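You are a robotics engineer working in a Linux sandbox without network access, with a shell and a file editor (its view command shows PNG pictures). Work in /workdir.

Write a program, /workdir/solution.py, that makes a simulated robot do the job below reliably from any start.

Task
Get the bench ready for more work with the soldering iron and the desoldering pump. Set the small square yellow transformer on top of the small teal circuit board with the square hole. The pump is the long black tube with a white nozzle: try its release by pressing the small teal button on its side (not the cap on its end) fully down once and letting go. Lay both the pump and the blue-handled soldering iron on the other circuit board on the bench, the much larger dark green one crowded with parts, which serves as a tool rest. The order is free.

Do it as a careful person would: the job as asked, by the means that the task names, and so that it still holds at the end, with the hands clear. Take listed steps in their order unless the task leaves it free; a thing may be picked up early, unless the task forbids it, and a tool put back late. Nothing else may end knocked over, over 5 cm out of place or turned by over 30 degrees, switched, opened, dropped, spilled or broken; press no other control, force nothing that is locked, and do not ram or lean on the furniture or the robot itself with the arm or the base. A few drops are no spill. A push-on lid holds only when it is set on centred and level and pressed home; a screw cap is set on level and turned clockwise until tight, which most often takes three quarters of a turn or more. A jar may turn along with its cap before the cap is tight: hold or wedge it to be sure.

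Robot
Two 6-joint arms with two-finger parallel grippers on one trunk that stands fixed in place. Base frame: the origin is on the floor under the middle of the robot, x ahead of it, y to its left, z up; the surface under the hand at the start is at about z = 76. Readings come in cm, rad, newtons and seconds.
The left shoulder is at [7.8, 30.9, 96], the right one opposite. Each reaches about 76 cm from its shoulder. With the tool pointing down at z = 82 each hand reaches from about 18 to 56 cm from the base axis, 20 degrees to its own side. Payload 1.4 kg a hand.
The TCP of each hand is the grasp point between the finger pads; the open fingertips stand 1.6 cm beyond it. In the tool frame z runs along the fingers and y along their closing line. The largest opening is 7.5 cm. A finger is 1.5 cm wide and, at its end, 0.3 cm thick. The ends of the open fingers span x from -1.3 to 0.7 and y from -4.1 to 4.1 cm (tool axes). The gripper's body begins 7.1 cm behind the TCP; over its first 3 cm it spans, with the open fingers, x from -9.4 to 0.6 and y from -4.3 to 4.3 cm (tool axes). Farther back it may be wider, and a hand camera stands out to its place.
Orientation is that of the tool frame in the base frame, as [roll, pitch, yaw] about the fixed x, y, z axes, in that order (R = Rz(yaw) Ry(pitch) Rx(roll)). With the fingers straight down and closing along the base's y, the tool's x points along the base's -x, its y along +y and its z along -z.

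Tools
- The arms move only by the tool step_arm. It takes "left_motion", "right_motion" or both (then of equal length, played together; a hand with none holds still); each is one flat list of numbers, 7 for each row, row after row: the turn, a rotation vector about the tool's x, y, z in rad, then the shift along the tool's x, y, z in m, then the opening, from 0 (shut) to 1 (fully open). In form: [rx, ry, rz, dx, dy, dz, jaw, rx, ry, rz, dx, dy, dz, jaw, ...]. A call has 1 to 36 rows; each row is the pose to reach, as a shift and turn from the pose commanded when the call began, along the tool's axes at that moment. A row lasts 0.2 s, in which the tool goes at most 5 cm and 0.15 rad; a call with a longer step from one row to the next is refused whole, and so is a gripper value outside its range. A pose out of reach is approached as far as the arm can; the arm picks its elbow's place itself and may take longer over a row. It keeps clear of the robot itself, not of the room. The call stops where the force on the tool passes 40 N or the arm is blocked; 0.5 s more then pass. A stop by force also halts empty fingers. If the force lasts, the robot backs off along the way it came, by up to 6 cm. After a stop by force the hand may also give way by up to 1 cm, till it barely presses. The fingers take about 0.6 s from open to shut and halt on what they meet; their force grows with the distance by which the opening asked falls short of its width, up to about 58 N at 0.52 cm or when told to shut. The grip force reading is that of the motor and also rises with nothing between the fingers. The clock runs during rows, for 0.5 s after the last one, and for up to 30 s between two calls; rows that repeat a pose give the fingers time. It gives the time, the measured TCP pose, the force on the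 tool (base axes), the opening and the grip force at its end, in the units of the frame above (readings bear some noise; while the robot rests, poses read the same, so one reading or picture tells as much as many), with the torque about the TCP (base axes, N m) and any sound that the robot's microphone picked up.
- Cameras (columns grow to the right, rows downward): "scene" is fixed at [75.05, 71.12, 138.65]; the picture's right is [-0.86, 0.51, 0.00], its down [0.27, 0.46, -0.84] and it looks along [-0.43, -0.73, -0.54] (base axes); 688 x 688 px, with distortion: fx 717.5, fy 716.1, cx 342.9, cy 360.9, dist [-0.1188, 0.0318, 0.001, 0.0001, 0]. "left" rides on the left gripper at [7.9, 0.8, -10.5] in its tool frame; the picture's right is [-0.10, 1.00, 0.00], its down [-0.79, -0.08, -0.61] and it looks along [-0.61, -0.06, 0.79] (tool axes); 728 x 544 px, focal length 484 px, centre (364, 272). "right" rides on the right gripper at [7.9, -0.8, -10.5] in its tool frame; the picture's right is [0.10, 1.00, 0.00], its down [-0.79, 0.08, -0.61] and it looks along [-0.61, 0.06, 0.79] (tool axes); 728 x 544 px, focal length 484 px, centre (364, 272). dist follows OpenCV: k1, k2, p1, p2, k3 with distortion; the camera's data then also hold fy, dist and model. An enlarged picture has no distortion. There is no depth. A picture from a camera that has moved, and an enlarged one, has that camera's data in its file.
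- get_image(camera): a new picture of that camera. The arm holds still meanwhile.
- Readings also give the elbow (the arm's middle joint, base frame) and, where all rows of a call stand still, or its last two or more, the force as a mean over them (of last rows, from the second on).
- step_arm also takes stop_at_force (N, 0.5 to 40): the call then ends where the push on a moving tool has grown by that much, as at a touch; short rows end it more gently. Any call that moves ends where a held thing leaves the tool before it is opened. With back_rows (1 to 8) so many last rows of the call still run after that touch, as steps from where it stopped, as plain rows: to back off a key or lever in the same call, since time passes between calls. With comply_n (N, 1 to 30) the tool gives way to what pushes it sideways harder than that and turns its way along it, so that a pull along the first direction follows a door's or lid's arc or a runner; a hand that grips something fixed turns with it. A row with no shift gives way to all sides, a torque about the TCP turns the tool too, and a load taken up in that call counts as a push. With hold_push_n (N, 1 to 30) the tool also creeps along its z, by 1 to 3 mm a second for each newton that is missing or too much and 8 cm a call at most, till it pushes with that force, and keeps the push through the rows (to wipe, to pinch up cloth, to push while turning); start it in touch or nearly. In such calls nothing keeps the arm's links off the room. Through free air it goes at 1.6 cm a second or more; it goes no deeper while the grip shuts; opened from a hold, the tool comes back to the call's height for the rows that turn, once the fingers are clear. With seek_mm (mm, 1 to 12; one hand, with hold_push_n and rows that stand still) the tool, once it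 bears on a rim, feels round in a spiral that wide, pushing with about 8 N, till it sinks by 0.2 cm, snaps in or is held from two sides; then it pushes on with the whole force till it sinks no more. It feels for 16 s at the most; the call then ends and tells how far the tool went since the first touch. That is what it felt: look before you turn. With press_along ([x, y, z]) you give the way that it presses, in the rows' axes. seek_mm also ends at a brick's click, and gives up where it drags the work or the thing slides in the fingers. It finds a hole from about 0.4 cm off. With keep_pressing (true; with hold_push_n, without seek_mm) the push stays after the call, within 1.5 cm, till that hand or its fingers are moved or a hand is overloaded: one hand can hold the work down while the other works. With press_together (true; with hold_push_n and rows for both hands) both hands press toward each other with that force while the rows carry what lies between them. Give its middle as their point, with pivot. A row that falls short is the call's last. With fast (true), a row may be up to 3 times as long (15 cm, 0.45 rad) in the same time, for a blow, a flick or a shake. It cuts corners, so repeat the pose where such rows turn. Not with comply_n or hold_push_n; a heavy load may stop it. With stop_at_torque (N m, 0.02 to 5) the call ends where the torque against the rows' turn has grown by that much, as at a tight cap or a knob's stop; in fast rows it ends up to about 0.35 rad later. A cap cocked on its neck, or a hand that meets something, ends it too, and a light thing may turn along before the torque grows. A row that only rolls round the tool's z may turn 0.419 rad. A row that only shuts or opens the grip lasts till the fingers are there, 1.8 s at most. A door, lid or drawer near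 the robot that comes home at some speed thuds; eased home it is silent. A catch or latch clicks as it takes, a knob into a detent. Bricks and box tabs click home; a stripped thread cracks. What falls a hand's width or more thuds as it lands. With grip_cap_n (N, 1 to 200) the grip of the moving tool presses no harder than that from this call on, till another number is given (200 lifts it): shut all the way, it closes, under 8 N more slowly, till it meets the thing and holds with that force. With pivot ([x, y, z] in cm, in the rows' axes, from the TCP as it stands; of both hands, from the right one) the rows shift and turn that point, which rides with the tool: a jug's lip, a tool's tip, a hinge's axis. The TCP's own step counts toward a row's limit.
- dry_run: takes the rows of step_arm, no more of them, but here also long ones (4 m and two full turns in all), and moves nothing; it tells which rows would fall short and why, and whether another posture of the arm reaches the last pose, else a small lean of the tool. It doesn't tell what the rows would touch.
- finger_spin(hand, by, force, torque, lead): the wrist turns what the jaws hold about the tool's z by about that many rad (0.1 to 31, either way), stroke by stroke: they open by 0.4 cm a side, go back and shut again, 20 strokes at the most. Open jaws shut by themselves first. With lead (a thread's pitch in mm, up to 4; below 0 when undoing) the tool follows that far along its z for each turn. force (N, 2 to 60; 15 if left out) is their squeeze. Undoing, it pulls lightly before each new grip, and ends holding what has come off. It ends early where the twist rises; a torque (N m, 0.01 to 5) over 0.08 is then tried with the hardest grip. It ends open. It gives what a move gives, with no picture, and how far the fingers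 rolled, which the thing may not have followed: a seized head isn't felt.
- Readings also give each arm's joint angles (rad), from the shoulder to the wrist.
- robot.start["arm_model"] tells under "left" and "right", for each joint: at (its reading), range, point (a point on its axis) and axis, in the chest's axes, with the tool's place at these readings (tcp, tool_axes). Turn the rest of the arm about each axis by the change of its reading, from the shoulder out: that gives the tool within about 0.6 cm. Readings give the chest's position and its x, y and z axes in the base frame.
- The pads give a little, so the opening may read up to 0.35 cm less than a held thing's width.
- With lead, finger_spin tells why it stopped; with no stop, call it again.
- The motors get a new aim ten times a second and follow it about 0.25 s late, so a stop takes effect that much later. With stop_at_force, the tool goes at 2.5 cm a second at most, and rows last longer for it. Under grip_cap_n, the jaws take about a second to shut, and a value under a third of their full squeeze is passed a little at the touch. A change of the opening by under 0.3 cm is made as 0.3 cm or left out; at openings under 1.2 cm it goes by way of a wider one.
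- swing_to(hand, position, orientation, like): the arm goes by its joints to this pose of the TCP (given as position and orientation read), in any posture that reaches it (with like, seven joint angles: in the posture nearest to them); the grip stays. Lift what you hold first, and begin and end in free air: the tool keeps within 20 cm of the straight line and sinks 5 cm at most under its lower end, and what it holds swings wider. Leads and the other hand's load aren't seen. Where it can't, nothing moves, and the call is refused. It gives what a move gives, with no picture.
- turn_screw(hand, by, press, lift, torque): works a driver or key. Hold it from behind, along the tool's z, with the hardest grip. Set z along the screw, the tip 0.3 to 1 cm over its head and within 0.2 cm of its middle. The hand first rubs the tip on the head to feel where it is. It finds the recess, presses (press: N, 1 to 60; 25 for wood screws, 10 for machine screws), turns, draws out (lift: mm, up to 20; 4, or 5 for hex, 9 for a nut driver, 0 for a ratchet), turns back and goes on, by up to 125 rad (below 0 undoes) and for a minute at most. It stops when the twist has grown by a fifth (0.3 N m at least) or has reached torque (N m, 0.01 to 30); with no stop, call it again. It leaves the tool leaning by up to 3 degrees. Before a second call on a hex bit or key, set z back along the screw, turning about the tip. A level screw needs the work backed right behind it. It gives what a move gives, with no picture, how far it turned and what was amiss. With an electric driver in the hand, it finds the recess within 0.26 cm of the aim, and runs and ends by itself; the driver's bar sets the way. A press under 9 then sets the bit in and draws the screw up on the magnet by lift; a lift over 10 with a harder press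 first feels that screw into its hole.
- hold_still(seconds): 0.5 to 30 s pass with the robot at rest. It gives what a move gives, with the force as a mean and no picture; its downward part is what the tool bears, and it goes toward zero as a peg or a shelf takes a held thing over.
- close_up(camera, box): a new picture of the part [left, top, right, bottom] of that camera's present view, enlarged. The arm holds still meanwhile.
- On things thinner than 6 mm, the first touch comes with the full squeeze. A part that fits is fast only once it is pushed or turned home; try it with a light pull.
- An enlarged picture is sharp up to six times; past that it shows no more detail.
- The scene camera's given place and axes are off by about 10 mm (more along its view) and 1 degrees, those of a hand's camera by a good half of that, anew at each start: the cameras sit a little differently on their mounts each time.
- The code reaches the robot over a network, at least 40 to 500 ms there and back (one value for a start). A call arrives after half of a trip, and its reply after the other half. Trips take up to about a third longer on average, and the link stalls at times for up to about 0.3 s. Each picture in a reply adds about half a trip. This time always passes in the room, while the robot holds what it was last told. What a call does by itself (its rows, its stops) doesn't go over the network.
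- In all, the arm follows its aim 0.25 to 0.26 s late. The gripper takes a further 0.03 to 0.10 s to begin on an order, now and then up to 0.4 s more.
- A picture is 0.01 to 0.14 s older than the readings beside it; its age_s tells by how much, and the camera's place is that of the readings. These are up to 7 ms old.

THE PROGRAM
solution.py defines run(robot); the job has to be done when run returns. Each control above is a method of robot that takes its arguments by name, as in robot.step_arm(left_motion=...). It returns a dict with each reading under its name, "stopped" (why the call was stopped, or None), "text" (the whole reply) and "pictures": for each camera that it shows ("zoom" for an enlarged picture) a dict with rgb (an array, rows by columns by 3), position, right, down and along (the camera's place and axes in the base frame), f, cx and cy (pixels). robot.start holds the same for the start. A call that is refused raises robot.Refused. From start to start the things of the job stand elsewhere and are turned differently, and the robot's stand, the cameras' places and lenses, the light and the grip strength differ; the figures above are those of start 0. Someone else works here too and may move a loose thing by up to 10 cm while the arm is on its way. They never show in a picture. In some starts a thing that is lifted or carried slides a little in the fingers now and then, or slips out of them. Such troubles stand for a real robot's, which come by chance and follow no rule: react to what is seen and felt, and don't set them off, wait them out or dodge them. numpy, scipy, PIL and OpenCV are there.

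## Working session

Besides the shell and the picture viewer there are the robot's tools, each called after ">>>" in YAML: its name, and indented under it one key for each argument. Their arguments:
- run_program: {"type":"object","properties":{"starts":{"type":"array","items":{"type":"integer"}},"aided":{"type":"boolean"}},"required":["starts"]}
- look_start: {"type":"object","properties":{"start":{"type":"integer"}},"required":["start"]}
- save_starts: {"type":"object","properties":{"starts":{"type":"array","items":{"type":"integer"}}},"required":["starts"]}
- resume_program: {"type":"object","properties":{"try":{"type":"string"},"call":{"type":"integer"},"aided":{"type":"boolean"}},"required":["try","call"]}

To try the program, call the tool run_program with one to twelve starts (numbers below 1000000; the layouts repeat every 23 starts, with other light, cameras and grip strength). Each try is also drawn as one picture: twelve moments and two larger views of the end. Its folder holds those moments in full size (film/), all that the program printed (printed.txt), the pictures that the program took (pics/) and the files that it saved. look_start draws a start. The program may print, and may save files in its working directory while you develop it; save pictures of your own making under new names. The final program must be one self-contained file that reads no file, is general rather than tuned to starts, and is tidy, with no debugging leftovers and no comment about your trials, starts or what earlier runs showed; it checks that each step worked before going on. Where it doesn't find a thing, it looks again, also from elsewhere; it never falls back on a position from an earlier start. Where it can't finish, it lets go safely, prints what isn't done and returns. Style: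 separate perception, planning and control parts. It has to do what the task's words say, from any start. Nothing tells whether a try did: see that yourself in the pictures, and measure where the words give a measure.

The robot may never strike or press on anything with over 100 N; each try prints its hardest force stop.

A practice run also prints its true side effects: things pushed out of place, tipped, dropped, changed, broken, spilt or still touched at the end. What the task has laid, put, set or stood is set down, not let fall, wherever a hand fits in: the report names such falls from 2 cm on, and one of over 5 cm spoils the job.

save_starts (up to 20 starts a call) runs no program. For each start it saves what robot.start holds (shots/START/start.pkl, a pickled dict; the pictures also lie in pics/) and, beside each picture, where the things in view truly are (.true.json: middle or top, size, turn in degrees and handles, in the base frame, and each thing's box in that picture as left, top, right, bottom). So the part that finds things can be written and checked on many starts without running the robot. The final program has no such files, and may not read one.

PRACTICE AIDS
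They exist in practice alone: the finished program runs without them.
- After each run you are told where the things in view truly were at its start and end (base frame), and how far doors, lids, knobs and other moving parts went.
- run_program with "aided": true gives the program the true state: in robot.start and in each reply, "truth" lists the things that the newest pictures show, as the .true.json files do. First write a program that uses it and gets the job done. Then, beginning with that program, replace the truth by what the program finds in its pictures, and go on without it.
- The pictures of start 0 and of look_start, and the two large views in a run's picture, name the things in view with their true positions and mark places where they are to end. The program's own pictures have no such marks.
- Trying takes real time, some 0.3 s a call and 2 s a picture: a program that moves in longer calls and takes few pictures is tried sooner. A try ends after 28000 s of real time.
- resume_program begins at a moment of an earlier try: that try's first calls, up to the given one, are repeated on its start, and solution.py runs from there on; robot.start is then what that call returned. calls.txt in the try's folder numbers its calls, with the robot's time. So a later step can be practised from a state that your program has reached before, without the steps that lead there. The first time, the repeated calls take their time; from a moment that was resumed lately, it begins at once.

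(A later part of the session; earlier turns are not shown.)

View /workdir/dev/m0.jpg

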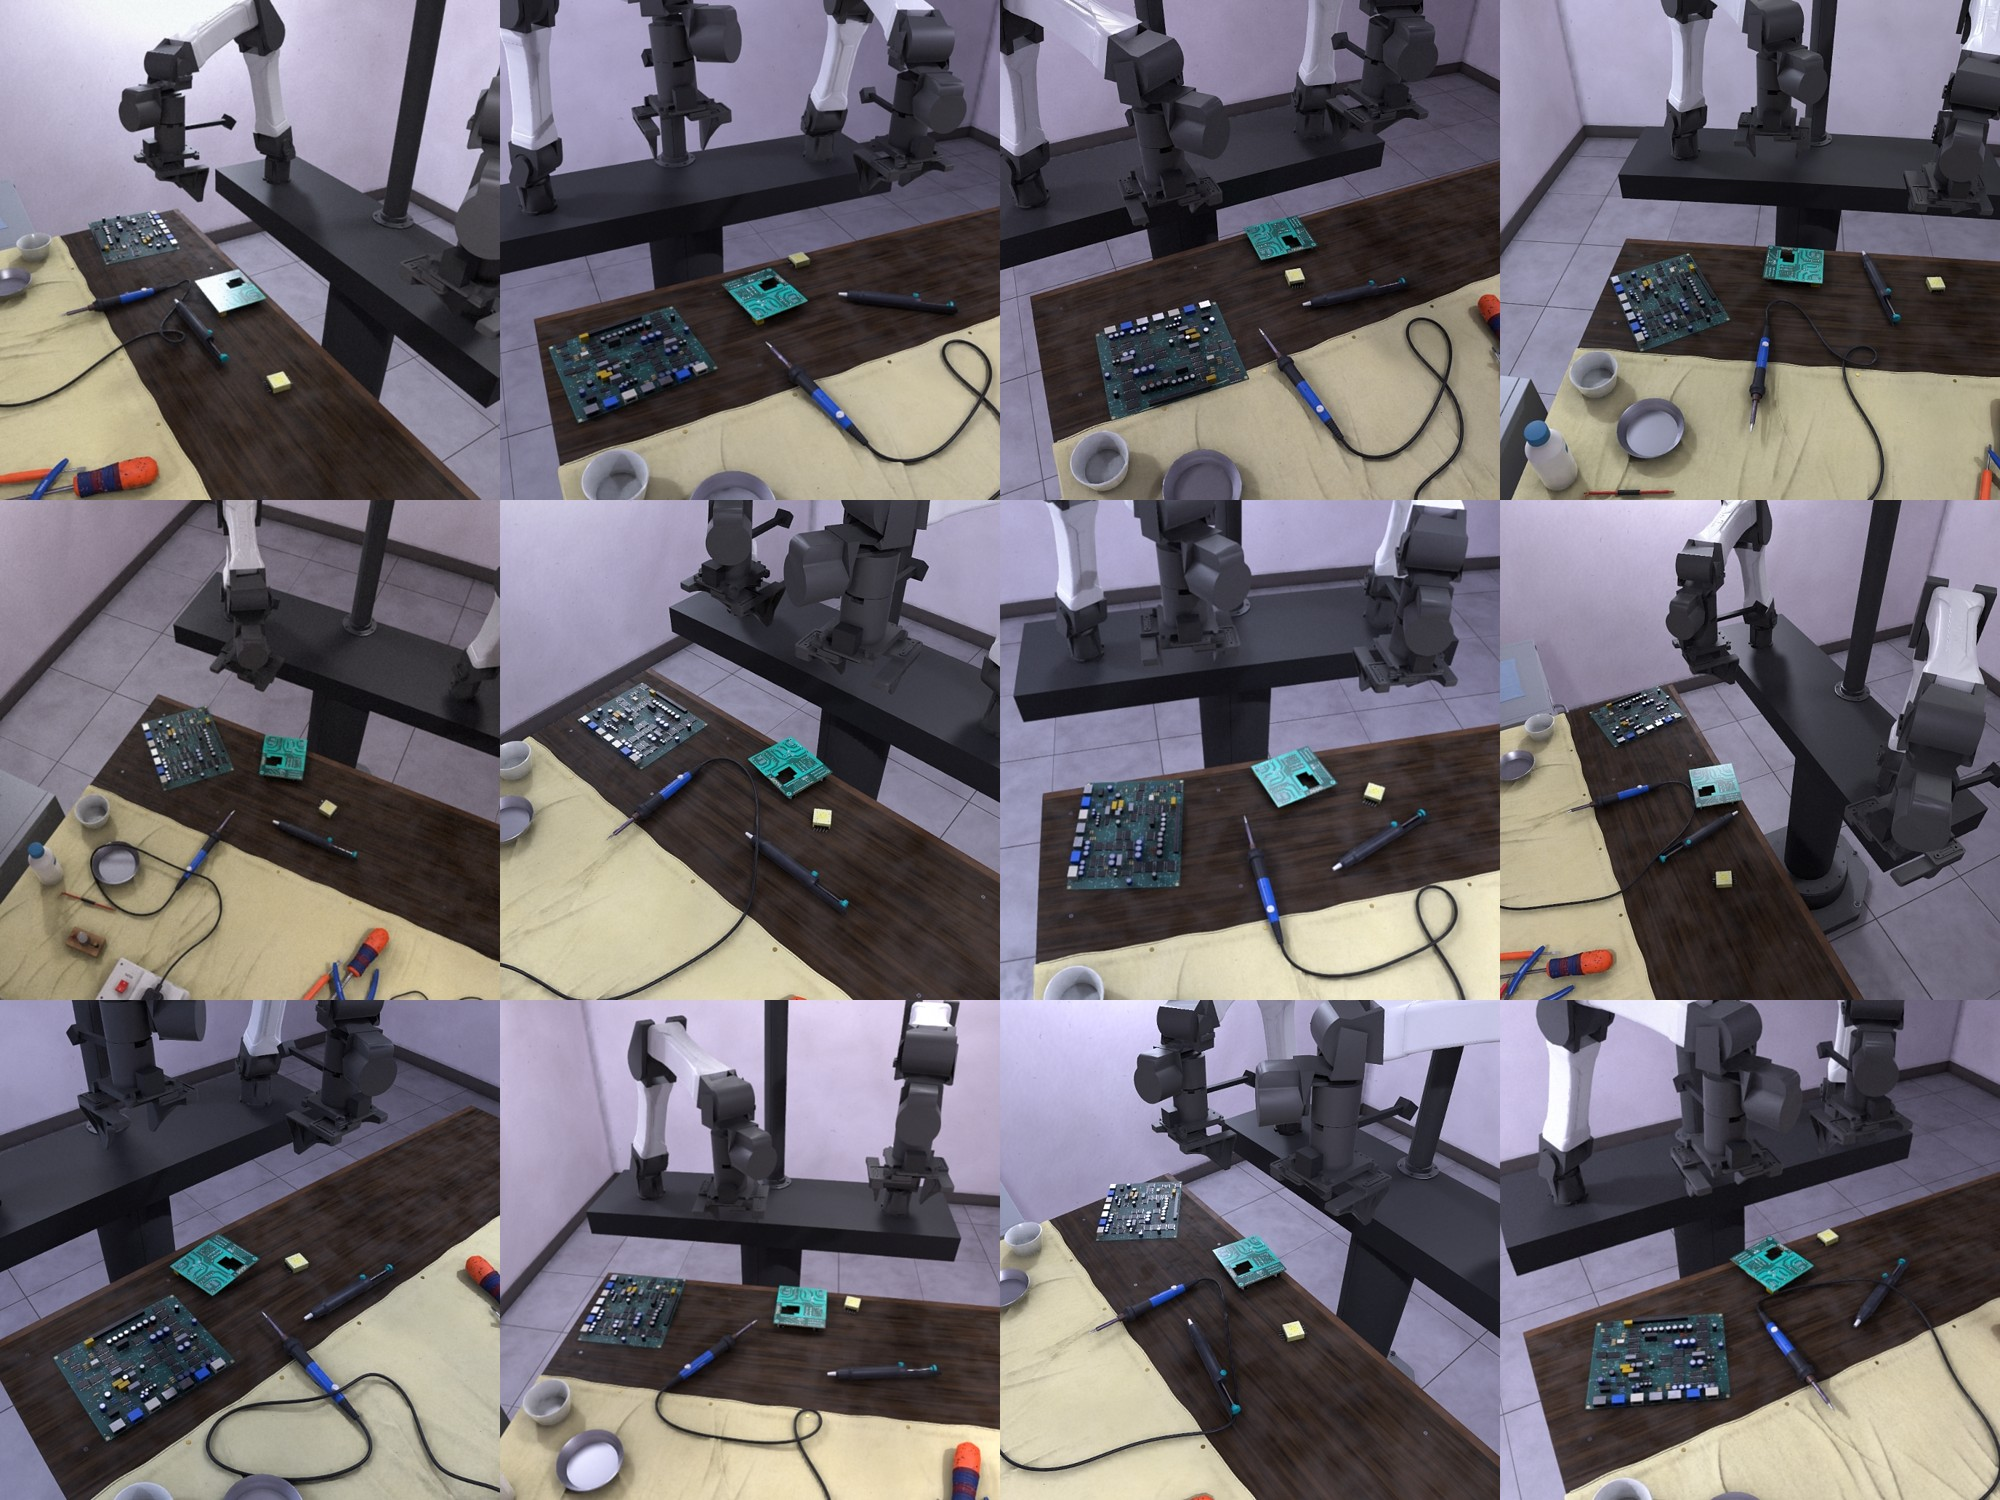

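View /workdir/dev/m1.jpg

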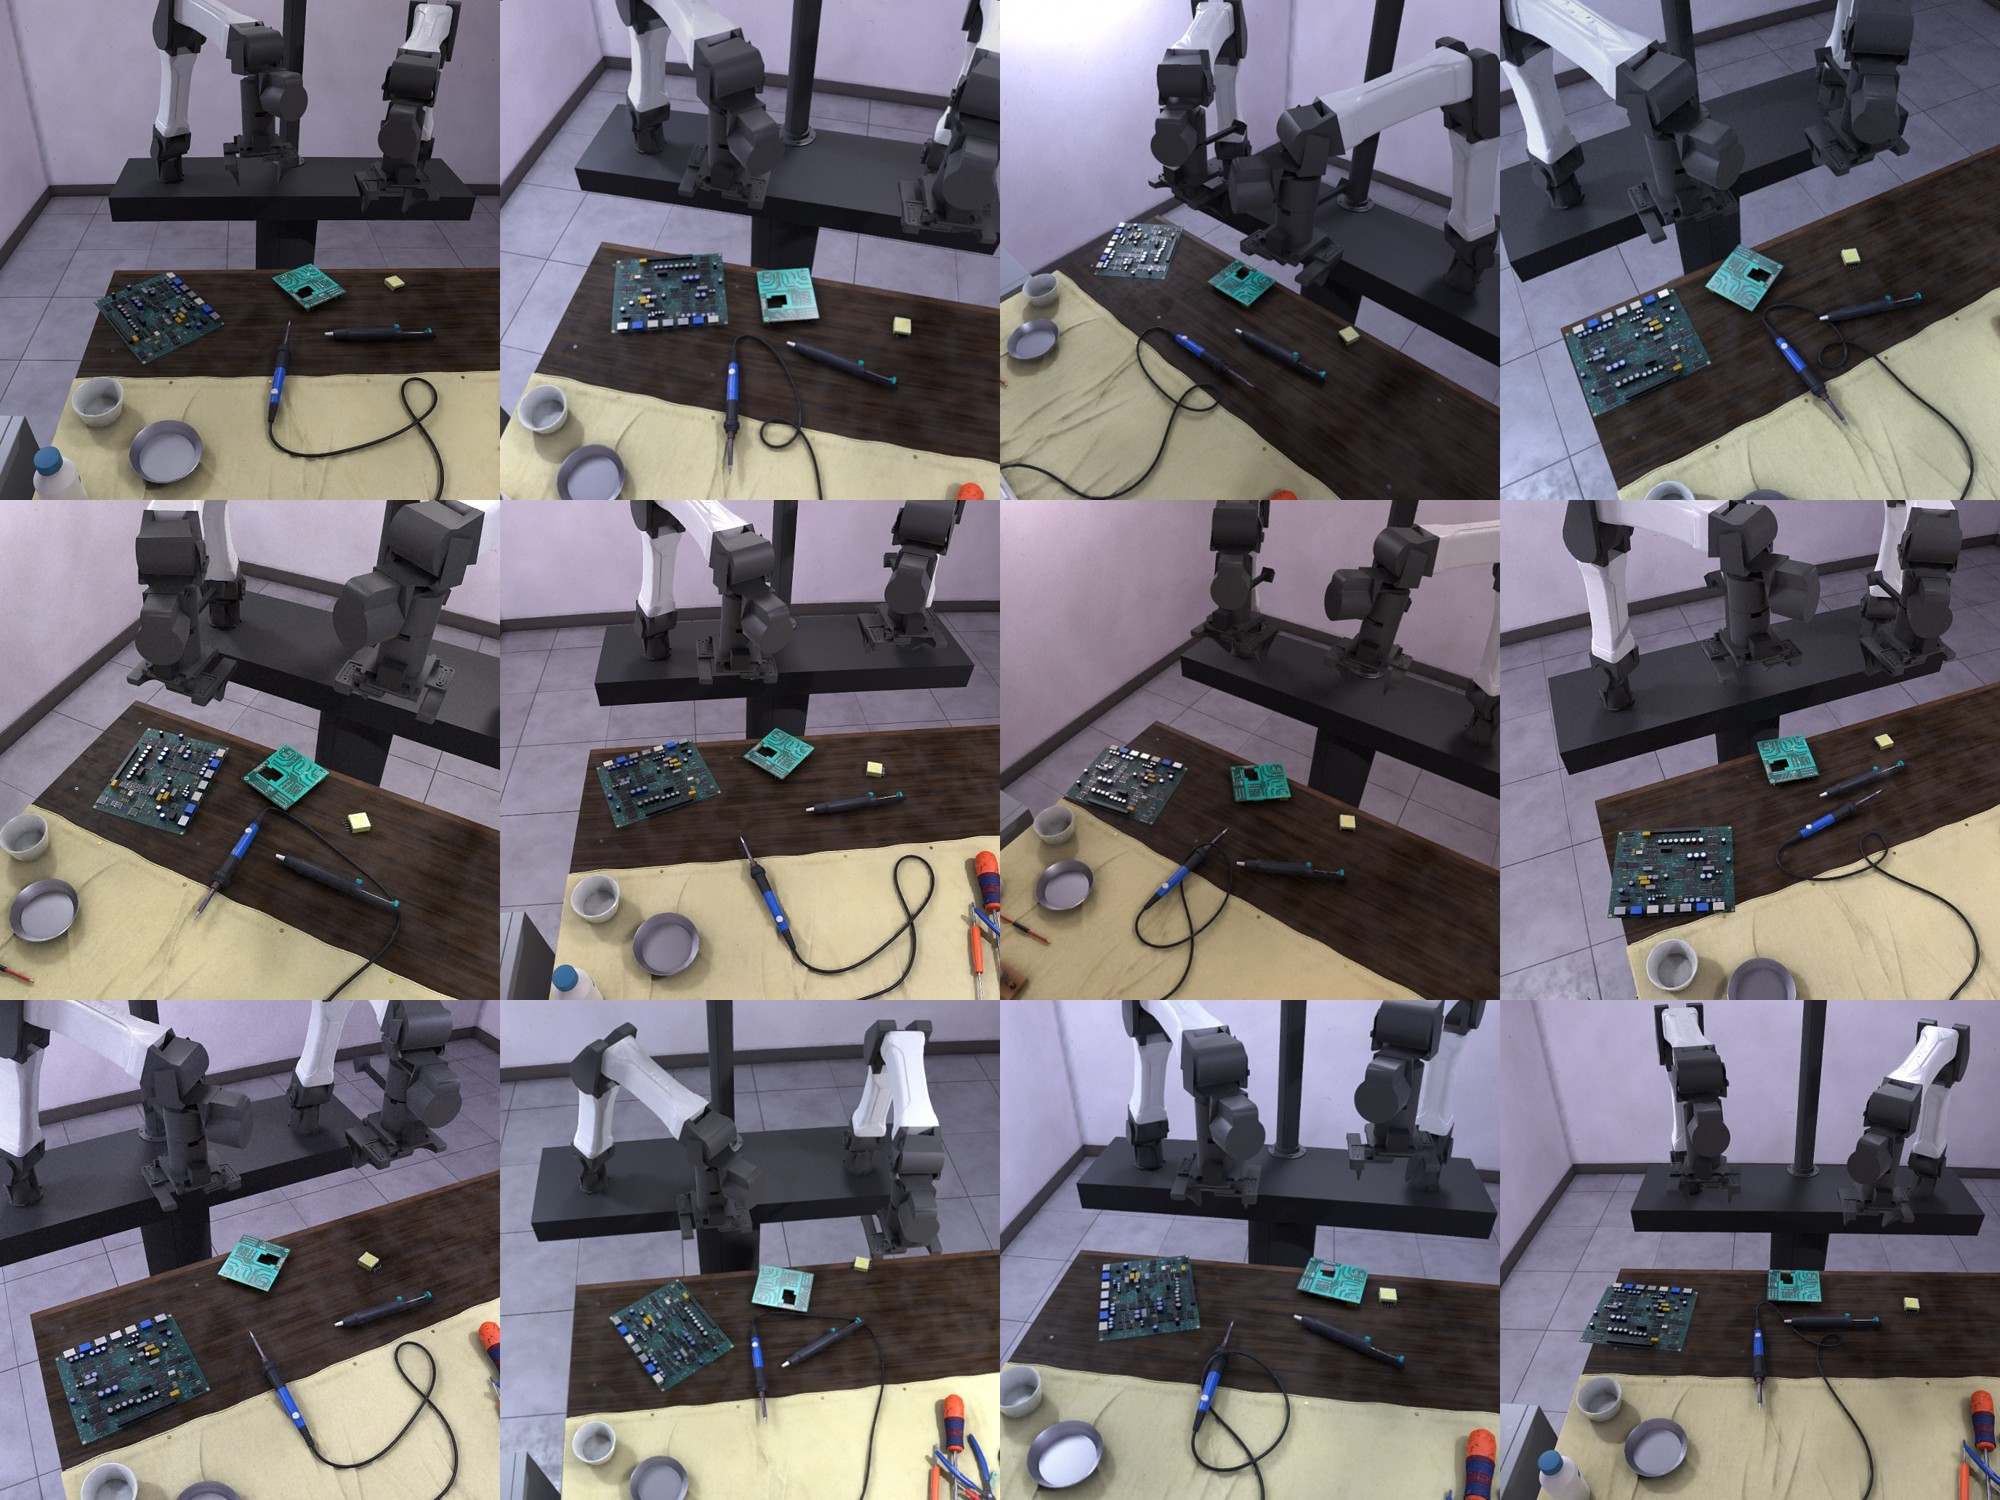

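```bash
cd /workdir && cat > dev/base.py <<'E'
import numpy as np, pickle, cv2, time
from scipy.spatial.transform import Rotation as Rot
np.set_printoptions(precision=2, suppress=True, linewidth=200)
DOWN = np.diag([-1.0, 1.0, -1.0])
def ori(yaw=0, pitch=0, roll=0):
    """degrees. yaw: heading of tool -x; pitch: fingers lean ahead; roll about heading"""
    return (Rot.from_euler('z', yaw, degrees=True) * Rot.from_euler('x', roll, degrees=True) * Rot.from_euler('y', -pitch, degrees=True)).as_matrix() @ DOWN
LOG=[]
class X:
    def __init__(s, robot):
        s.r = robot; s.last = robot.start
        s.cmd = {h: s.pose(h) for h in ('left','right')}
        s.jaw = {h: min(1,robot.start[h+'_width']/7.5) for h in ('left','right')}
    def pose(s, h):
        return np.array(s.last[h+'_position']), Rot.from_euler('xyz', s.last[h+'_orientation']).as_matrix()
    def rows(s,h,p,R,jaw,step,hold):
        p0,R0 = s.cmd[h]
        d = R0.T@(p-p0); rv = Rot.from_matrix(R0.T@R).as_rotvec()
        n = int(max(1,np.ceil(np.linalg.norm(d)/step),np.ceil(np.linalg.norm(rv)/0.13)))
        rows=[]
        for i in list(range(1,n+1))+[n]*hold:
            rows += list(rv*i/n)+list(d*i/n/100)+[jaw]
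        return [float(v) for v in rows]
    def go(s,h,p=None,R=None,jaw=None,step=3.0,hold=0,quiet=False,**kw):
        p = s.cmd[h][0] if p is None else np.array(p,float)
        R = s.cmd[h][1] if R is None else R
        jaw = s.jaw[h] if jaw is None else jaw
        rep = s.r.step_arm(**{h+'_motion': s.rows(h,p,R,jaw,step,hold)}, **kw)
        s.last = rep; s.jaw[h]=jaw
        s.cmd[h] = (p,R)
        pm,Rm = s.pose(h)
        if not quiet: print(f"t{rep['time']:.1f}",h,'cmd',p,'err',pm-p,np.degrees(Rot.from_matrix(Rm@R.T).as_rotvec()),'F',rep[h+'_ft_force'],'w',rep[h+'_width'],rep[h+'_gripper_force'],rep['stopped'],list(rep['pictures']), rep.get('sound',''))
        if rep['stopped']: s.cmd[h]=(pm,Rm)
        return rep
    def pic(s,c,tag=''):
        rep = s.r.get_image(camera=c)
        LOG.append(dict(tag=tag,cam=c,pic=rep['pictures'][c],state={k:v for k,v in s.last.items() if k!='pictures'},truth=rep.get('truth'),text=rep['text']))
        return rep
    def save(s):
        pickle.dump(LOG,open('log.pkl','wb'))
def things(rep):
    t=rep['truth']
    if isinstance(t,dict): t=t['things']
    return {x['name']:x for x in t}
E
cat > dev/e1.py <<'E'
def run(robot):
    x=X(robot)
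    print(type(robot.start['truth']), [a for a in dir(robot) if not a.startswith('_')])
    T=things(robot.start)
    r=x.go('right',[33,-30,96],ori(0,-20)); print(r['text']); print(r.keys())
    r=x.pic('right'); print(r['text'], r.keys())
    x.go('right',[40,-36,92],ori(0,-25)); x.pic('right')
    x.go('right',[38,-36,84],ori(0,0)); x.pic('right')
    x.go('right',[48,-12,86],ori(0,0)); x.pic('right')
    x.go('right',[51,-12,81],ori(0,10)); x.pic('right')
    x.go('right',[34,-4,86],ori(0,-25)); x.pic('right')
    x.go('right',[32,-4,82],ori(45,20)); x.pic('right')
    x.go('right',[30,-30,96],ori(0,0)); x.pic('right')
    x.go('left',[33,20,96],ori(0,-20)); x.pic('left')
    x.go('left',[38,21,81],ori(0,0)); x.pic('left')
    x.go('left',[42,5,82],ori(0,0)); x.pic('left')
    r=robot.close_up(camera='left',box=[250,150,550,400]); print(r['text'], {k:v for k,v in r['pictures']['zoom'].items() if k!='rgb'})
    x.go('left',[43.8,5,82],ori(-90,0)); x.pic('left'); x.pic('scene')
    x.go('left',jaw=0.5,hold=2); x.pic('left')
    x.go('left',jaw=0,hold=2); x.pic('left')
    print(robot.dry_run(left_motion=[0,0,0,-0.2,0,0,1,0,0,0,-0.3,0,0,1]))
    print(robot.dry_run(left_motion=[0,0,0,0,0,0,1]))
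    x.save()
E
cat dev/base.py dev/e1.py > solution.py
```

```text
(no output)
```

>>> run_program:
  starts: [0]
  aided: true

```text
start 0: the program ran to its end; ended at 37 s after 32 calls; force stops 0; side effects: none; picture: runs/003_start0/film.png
truly, at the start (base frame, cm): small transformer middle [38.5, 20.9, 76.6], turned 172.0 degrees; power circuit board middle [33.4, -4.3, 76.9], turned 88.0 degrees; pump release button middle [43.1, 6.1, 78.1], slid to -0.0 (shut 0.0, open 0.2); desoldering pump middle [43.8, 3.2, 77.1], turned -89.0 degrees; wide green scrap board middle [42.1, -36.6, 76.8], turned -95.0 degrees; soldering iron middle [54.3, -11.9, 77.1], turned 2.0 degrees; iron temperature wheel middle [48.3, -12.1, 77.6], turned to 25.0 degrees (shut -125.0, open 125.0); pump plunger middle [43.6, 10.9, 77.1], slid to -0.0 (shut 0.0, open 4.0); soldering iron cord middle [61.0, -1.2, 76.8]; white solvent dish middle [64.0, -39.0, 77.7], turned -90.0 degrees; steel parts dish middle [72.0, -28.0, 77.0], turned -90.0 degrees
truly, at the end (base frame, cm): small transformer middle [38.5, 20.9, 76.6], turned 172.0 degrees; power circuit board middle [33.4, -4.3, 76.9], turned 88.0 degrees; pump release button middle [43.1, 6.1, 78.1], slid to -0.0 (shut 0.0, open 0.2); desoldering pump middle [43.8, 3.2, 77.1], turned -89.0 degrees; wide green scrap board middle [42.1, -36.6, 76.8], turned -95.0 degrees; soldering iron middle [54.3, -11.9, 77.1], turned 2.0 degrees; pump plunger middle [43.6, 10.9, 77.1], slid to -0.0 (shut 0.0, open 4.0); soldering iron cord middle [61.0, -1.2, 76.8]; iron temperature wheel middle [48.3, -12.1, 77.6], turned to 25.0 degrees (shut -125.0, open 125.0); large screwdriver middle [76.0, 23.5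, 77.1], turned -15.0 degrees; small screwdriver middle [78.3, 19.2, 76.7], turned -18.0 degrees; nipper handle middle [76.5, 24.0, 77.8], turned to 29.8 degrees (shut 0.0, open 30.0); wire nippers middle [75.8, 28.7, 76.7], turned 5.0 degrees; red test probe middle [82.0, 26.8, 77.0], turned -137.0 degrees
truly, parts that move: pump release button slides from 0 (shut) to 2 (open) mm: -0 at the start, -0 to -0 on the way, -0 at the end; iron temperature wheel turns from -125 (shut) to 125 (open) degrees: 25 at the start, 25 to 25 on the way, 25 at the end; pump plunger slides from 0 (shut) to 40 (open) mm: -0 at the start, -0 to -0 on the way, -0 at the end; nipper handle turns from 0 (shut) to 30 (open) degrees: 29.8 at the start, 29.8 to 29.8 on the way, 29.8 at the end
: [{'name': 'small transformer', 'centre': [38.5, 20.9, 76.6], 'size': [4.5, 2.9, 1.3], 'yaw': 172.0, 'tilt': 0, 'foot_top_z': [76.0, 77.3]}, {'name': 'power circuit board', 'centre': [33.4, -4.3, 76.9], 'size': [11.5, 10.0, 1.7], 'yaw': 88.0, 'tilt': 0, 'foot_top_z': [76.0, 77.7]}, {'name': 'pump release button', 'centre': [43.1, 6.1, 78.1], 'handles': [[43.0, 6.1, 78.4]], 'moves': 'slides', 'axis': [0.49, 0.01, -0.87], 'now': -0.0, 'shut_open': [0.0, 0.2]}, {'name': 'desoldering pump', 'centre': [43.8, 3.2, 77.1], 'size': [20.0, 2.2, 2.2], 'yaw': -89.0, 'tilt': 15, 'foot_top_z': [75.7, 78.4]}, {'name': 'wide green scrap board', 'centre': [42.1, -36.6, 76.8], 'size': [21.0, 17.0, 1.5], 'yaw': -95.0, 'tilt': 0, 'foot_top_z': [76.0, 77.5]}, {'name': 'soldering iron', 'centre': [54.3, -11.9, 77.1], 'size': [21.8, 2.6, 2.6], 'yaw': 2.0, 'tilt': 4, 'foot_top_z': [75.2, 79.1]}, {'name': 'pump plunger', 'centre': [43.6, 10.9, 77.1], 'handles': [[43.6, 12.4, 77.1]], 'moves': 'slides', 'axis': [0.02, -1.0, 0.0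], 'now': -0.0, 'shut_open': [0.0, 4.0]}, {'name': 'soldering iron cord', 'centre': [61.0, -1.2, 76.8], 'corners': [[90.7, -6.0, 81.5], [79.3, 3.7, 76.2], [46.8, 3.7, 76.6], [39.2, -11.8, 77.2]], 'top_z': 81.5}, {'name': 'iron temperature wheel', 'centre': [48.3, -12.1, 77.6], 'handles': [[48.3, -12.1, 77.7]], 'moves': 'turns', 'axis': [0.05, 0.04, -1.0], 'pivot': [48.3, -12.1, 77.5], 'now': 25.0, 'shut_open': [-125.0, 125.0]}, {'name': 'large screwdriver', 'centre': [76.0, 23.5, 77.1], 'size': [29.5, 3.7, 3.7], 'yaw': -15.0, 'tilt': 15, 'foot_top_z': [74.0, 80.2]}, {'name': 'small screwdriver', 'centre': [78.3, 19.2, 76.7], 'size': [17.4, 1.4, 1.4], 'yaw': -18.0, 'tilt': 15, 'foot_top_z': [75.8, 77.5]}, {'name': 'nipper handle', 'centre': [76.5, 24.0, 77.8], 'moves': 'turns', 'axis': [-0.03, 0.22, 0.97], 'pivot': [80.7, 28.3, 76.9], 'now': 29.8, 'shut_open': [0.0, 30.0]}, {'name': 'wire nippers', 'centre': [75.8, 28.7, 76.7], 'size': [13.5, 3.0, 0.8], 'yaw': 5.0, 'tilt': 13, 'foot_top_z': [75.9, 77.5]}, {'name': 'red test probe', 'centre': [82.0, 26.8, 77.0], 'size': [11.8, 1.2, 1.2], 'yaw': -137.0, 'tilt': 22, 'foot_top_z': [75.6, 78.4]}, {'name': 'black test probe', 'centre': [80.9, 33.9, 76.6], 'size': [11.8, 1.2, 1.2], 'yaw': 10.0, 'tilt': 11, 'foot_top_z': [75.7, 77.5]}, {'name': 'black meter lead', 'centre': [72.3, 43.1, 76.3], 'corners': [[81.4, 40.9, 79.4], [68.7, 51.4, 76.2], [66.1, 48.6, 76.2], [74.5, 32.8, 76.2]], 'top_z': 79.4}], 'pictures': {}}
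```

```bash
cd /workdir/runs/003_start0 && ls . pics && cut -c1-420 printed.txt | grep -v '^ *$' | head -70; head -5 calls.txt | cut -c1-200
```

```text
.:
calls.txt
film
film.png
log.pkl
pics
printed.txt
solution.py

pics:
000_left.json
000_left.png
000_right.json
000_right.png
000_scene.json
000_scene.png
002_right.json
002_right.png
004_right.json
004_right.png
006_right.json
006_right.png
009_right.json
009_right.png
011_right.json
011_right.png
014_right.json
014_right.png
016_right.json
016_right.png
019_right.json
019_right.png
021_left.json
021_left.png
024_left.json
024_left.png
026_left.json
026_left.png
027_zoom.json
027_zoom.png
030_left.json
030_left.png
031_scene.json
031_scene.png
033_left.json
033_left.png
035_left.json
035_left.png
<class 'list'> ['Refused', 'start']
t1.5 right cmd [ 33. -30.  96.] err [ 0.1   1.9  -0.33] [ 0.18 -2.98 -0.5 ] F [-5.1, -0.5, -1.2] w 7.5 0.0 None [] 
time: 1.5
left_position: [27.74, 44.26, 101.41]
left_orientation: [3.129, 0.0, -3.138]
left_ft_force: [-0.6, -0.1, 1.6]
left_wrist_torque: [0.0, 0.02, 0.0]
left_width: 7.5
left_gripper_force: 0.0
left_joint angles: [-0.494, 0.099, 0.0, 1.585, 1.45, 1.581, -0.489]
left_elbow: [10.1, 32.22, 122.31]
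right_position: [33.1, -28.1, 95.67]
right_orientation: [3.138, -0.297, 3.134]
right_ft_force: [-5.1, -0.5, -1.2]
right_wrist_torque: [0.01, -0.04, -0.02]
right_width: 7.5
right_gripper_force: 0.0
right_joint angles: [0.049, 0.442, 0.0, 1.47, 1.527, 1.552, 0.054]
right_elbow: [19.3, -29.31, 119.9]
right hand out of reach, approached as far as the arm can: row 4 (row 4: joint 4 at its end (1 is at the shoulder); short by 1.7 cm and 0.052 rad)
right joints allow a turn about the tool's z of: [2.094, -2.094]
chest position: [-0.0, 0.0, 96.01]
chest axes: [[1.0, 0.0, 0.0], [0.0, 1.0, 0.0], [0.0, 0.0, 1.0]]
dict_keys(['stopped', 'text', 'time', 'left_position', 'left_orientation', 'left_ft_force', 'left_wrist_torque', 'left_width', 'left_gripper_force', 'left_joint angles', 'left_elbow', 'right_position', 'right_orientation', 'right_ft_force', 'right_wrist_torque', 'right_width', 'right_gripper_force', 'right_joint angles', 'right_elbow', 'right hand out of reach, approached as far as the arm can', "right joints allow a
taken dict_keys(['stopped', 'text', 'taken', 'truth', 'pictures'])
t3.0 right cmd [ 40. -36.  92.] err [-5.86  7.1   2.9 ] [ 0.18 -7.3  -0.22] F [-6.0, 0.4, -1.4] w 7.5 0.1 None [] 
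t5.0 right cmd [ 38. -36.  84.] err [-4.76  6.76  2.38] [ 0.38 -7.1  -0.01] F [5.4, 1.5, 0.0] w 7.5 0.1 None [] 
t8.0 right cmd [ 48. -12.  86.] err [-5.16  6.58  4.11] [ 0.61 -7.28  0.13] F [-8.9, -7.3, -2.0] w 7.5 0.0 None [] 
t9.6 right cmd [ 51. -12.  81.] err [-4.36  6.93  4.98] [ 0.72 -7.76 -0.3 ] F [3.2, 2.5, 2.0] w 7.5 0.0 None [] 
t12.3 right cmd [34. -4. 86.] err [-4.85  6.51  2.37] [ 0.21 -7.93  0.13] F [-6.5, -8.3, -0.6] w 7.5 0.0 None [] 
t15.4 right cmd [32. -4. 82.] err [-4.47  6.66  1.44] [-0.26 -6.59 -0.33] F [2.6, 4.0, 1.2] w 7.5 0.0 None [] 
t18.7 right cmd [ 30. -30.  96.] err [-6.02  6.28  1.25] [-0.38 -7.1  -0.11] F [0.7, 1.2, -2.7] w 7.5 0.1 None [] 
t21.5 left cmd [33. 20. 96.] err [-1.02  4.83  0.6 ] [ 0.24 -4.42 -0.4 ] F [-4.0, 1.9, 0.0] w 7.5 0.1 None [] 
t24.0 left cmd [38. 21. 81.] err [0.01 4.49 1.67] [-0.19 -4.3   0.31] F [0.4, -1.1, 0.5] w 7.5 0.0 None [] 
t26.5 left cmd [42.  5. 82.] err [-0.21  4.68  1.76] [-0.5  -4.01 -0.11] F [-6.0, 4.8, -0.2] w 7.5 0.1 None [] 
2.18 times; it has an f, cx and cy of its own {'position': array([33.14, 10.6 , 93.73]), 'right': array([ 0.1 ,  0.99, -0.  ]), 'down': array([ 0.74, -0.07,  0.67]), 'along': array([ 0.66, -0.07, -0.74]), 'f': 1052.7, 'cx': 285.7, 'cy': 265.5, 'age_s': 0.033}
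t30.8 left cmd [43.8  5.  82. ] err [-0.16  4.85  1.11] [ 0.42 -3.18  0.8 ] F [4.2, -2.3, -1.1] w 7.5 0.0 None [] 
t33.4 left cmd [43.8  5.  82. ] err [-0.12  4.87  1.15] [ 0.29 -3.24  0.29] F [5.3, -2.8, -1.3] w 3.8 0.1 None [] 
t35.5 left cmd [43.8  5.  82. ] err [-0.16  4.89  1.15] [ 0.52 -3.01  0.28] F [0.2, 0.0, -1.2] w 0.0 44.6 None [] 
{'stopped': None, 'text': "left hand would fall short: row 1, 2 (row 1: the arm can't take that pose from this posture; short by 7.2 cm and 0.0 rad; no clear posture reaches the last pose from here)", 'left hand would fall short': "row 1, 2 (row 1: the arm can't take that pose from this posture; short by 7.2 cm and 0.0 rad; no clear posture reaches the last pose from here)", 'truth': [{'name': 'small transformer', 'c
{'stopped': None, 'text': 'every row is in reach', 'every row is in reach': '', 'truth': [{'name': 'small transformer', 'centre': [38.5, 20.9, 76.6], 'size': [4.5, 2.9, 1.3], 'yaw': 172.0, 'tilt': 0, 'foot_top_z': [76.0, 77.3]}, {'name': 'power circuit board', 'centre': [33.4, -4.3, 76.9], 'size': [11.5, 10.0, 1.7], 'yaw': 88.0, 'tilt': 0, 'foot_top_z': [76.0, 77.7]}, {'name': 'pump release button', 'centre': [43.1, 
1 1.5 s step_arm
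2 1.8 s get_image
3 3.0 s step_arm
4 3.2 s get_image
5 5.0 s step_arm
```

```bash
cd /workdir && cat > dev/mont.py <<'E'
import sys
from PIL import Image, ImageDraw
out=sys.argv[1]; cols=int(sys.argv[2]); w=int(sys.argv[3]); fs=sys.argv[4:]
ims=[Image.open(f).convert('RGB') for f in fs]
h=max(int(i.height*w/i.width) for i in ims)
h=min(h,int(w*0.75)) if any(i.width>i.height for i in ims) else h
M=Image.new('RGB',(cols*w,((len(ims)+cols-1)//cols)*h))
for k,(i,f) in enumerate(zip(ims,fs)):
    s=min(w/i.width,h/i.height)
    i=i.resize((int(i.width*s),int(i.height*s)),Image.LANCZOS)
    ImageDraw.Draw(i).text((3,3),'/'.join(f.split('/')[-3:]).replace('/pics',''),fill=(255,0,0))
    M.paste(i,((k%cols)*w,(k//cols)*h))
M.save(out,quality=90)
E
python3 dev/mont.py dev/m.jpg 3 640 $(ls runs/003_start0/pics/*right.png | tail -8) $(ls runs/003_start0/pics/*scene.png | tail -1); python3 dev/mont.py dev/m1.jpg 3 640 $(ls runs/003_start0/pics/*left.png | tail -5) $(ls runs/003_start0/pics/*zoom.png)
```

```text
(no output)
```

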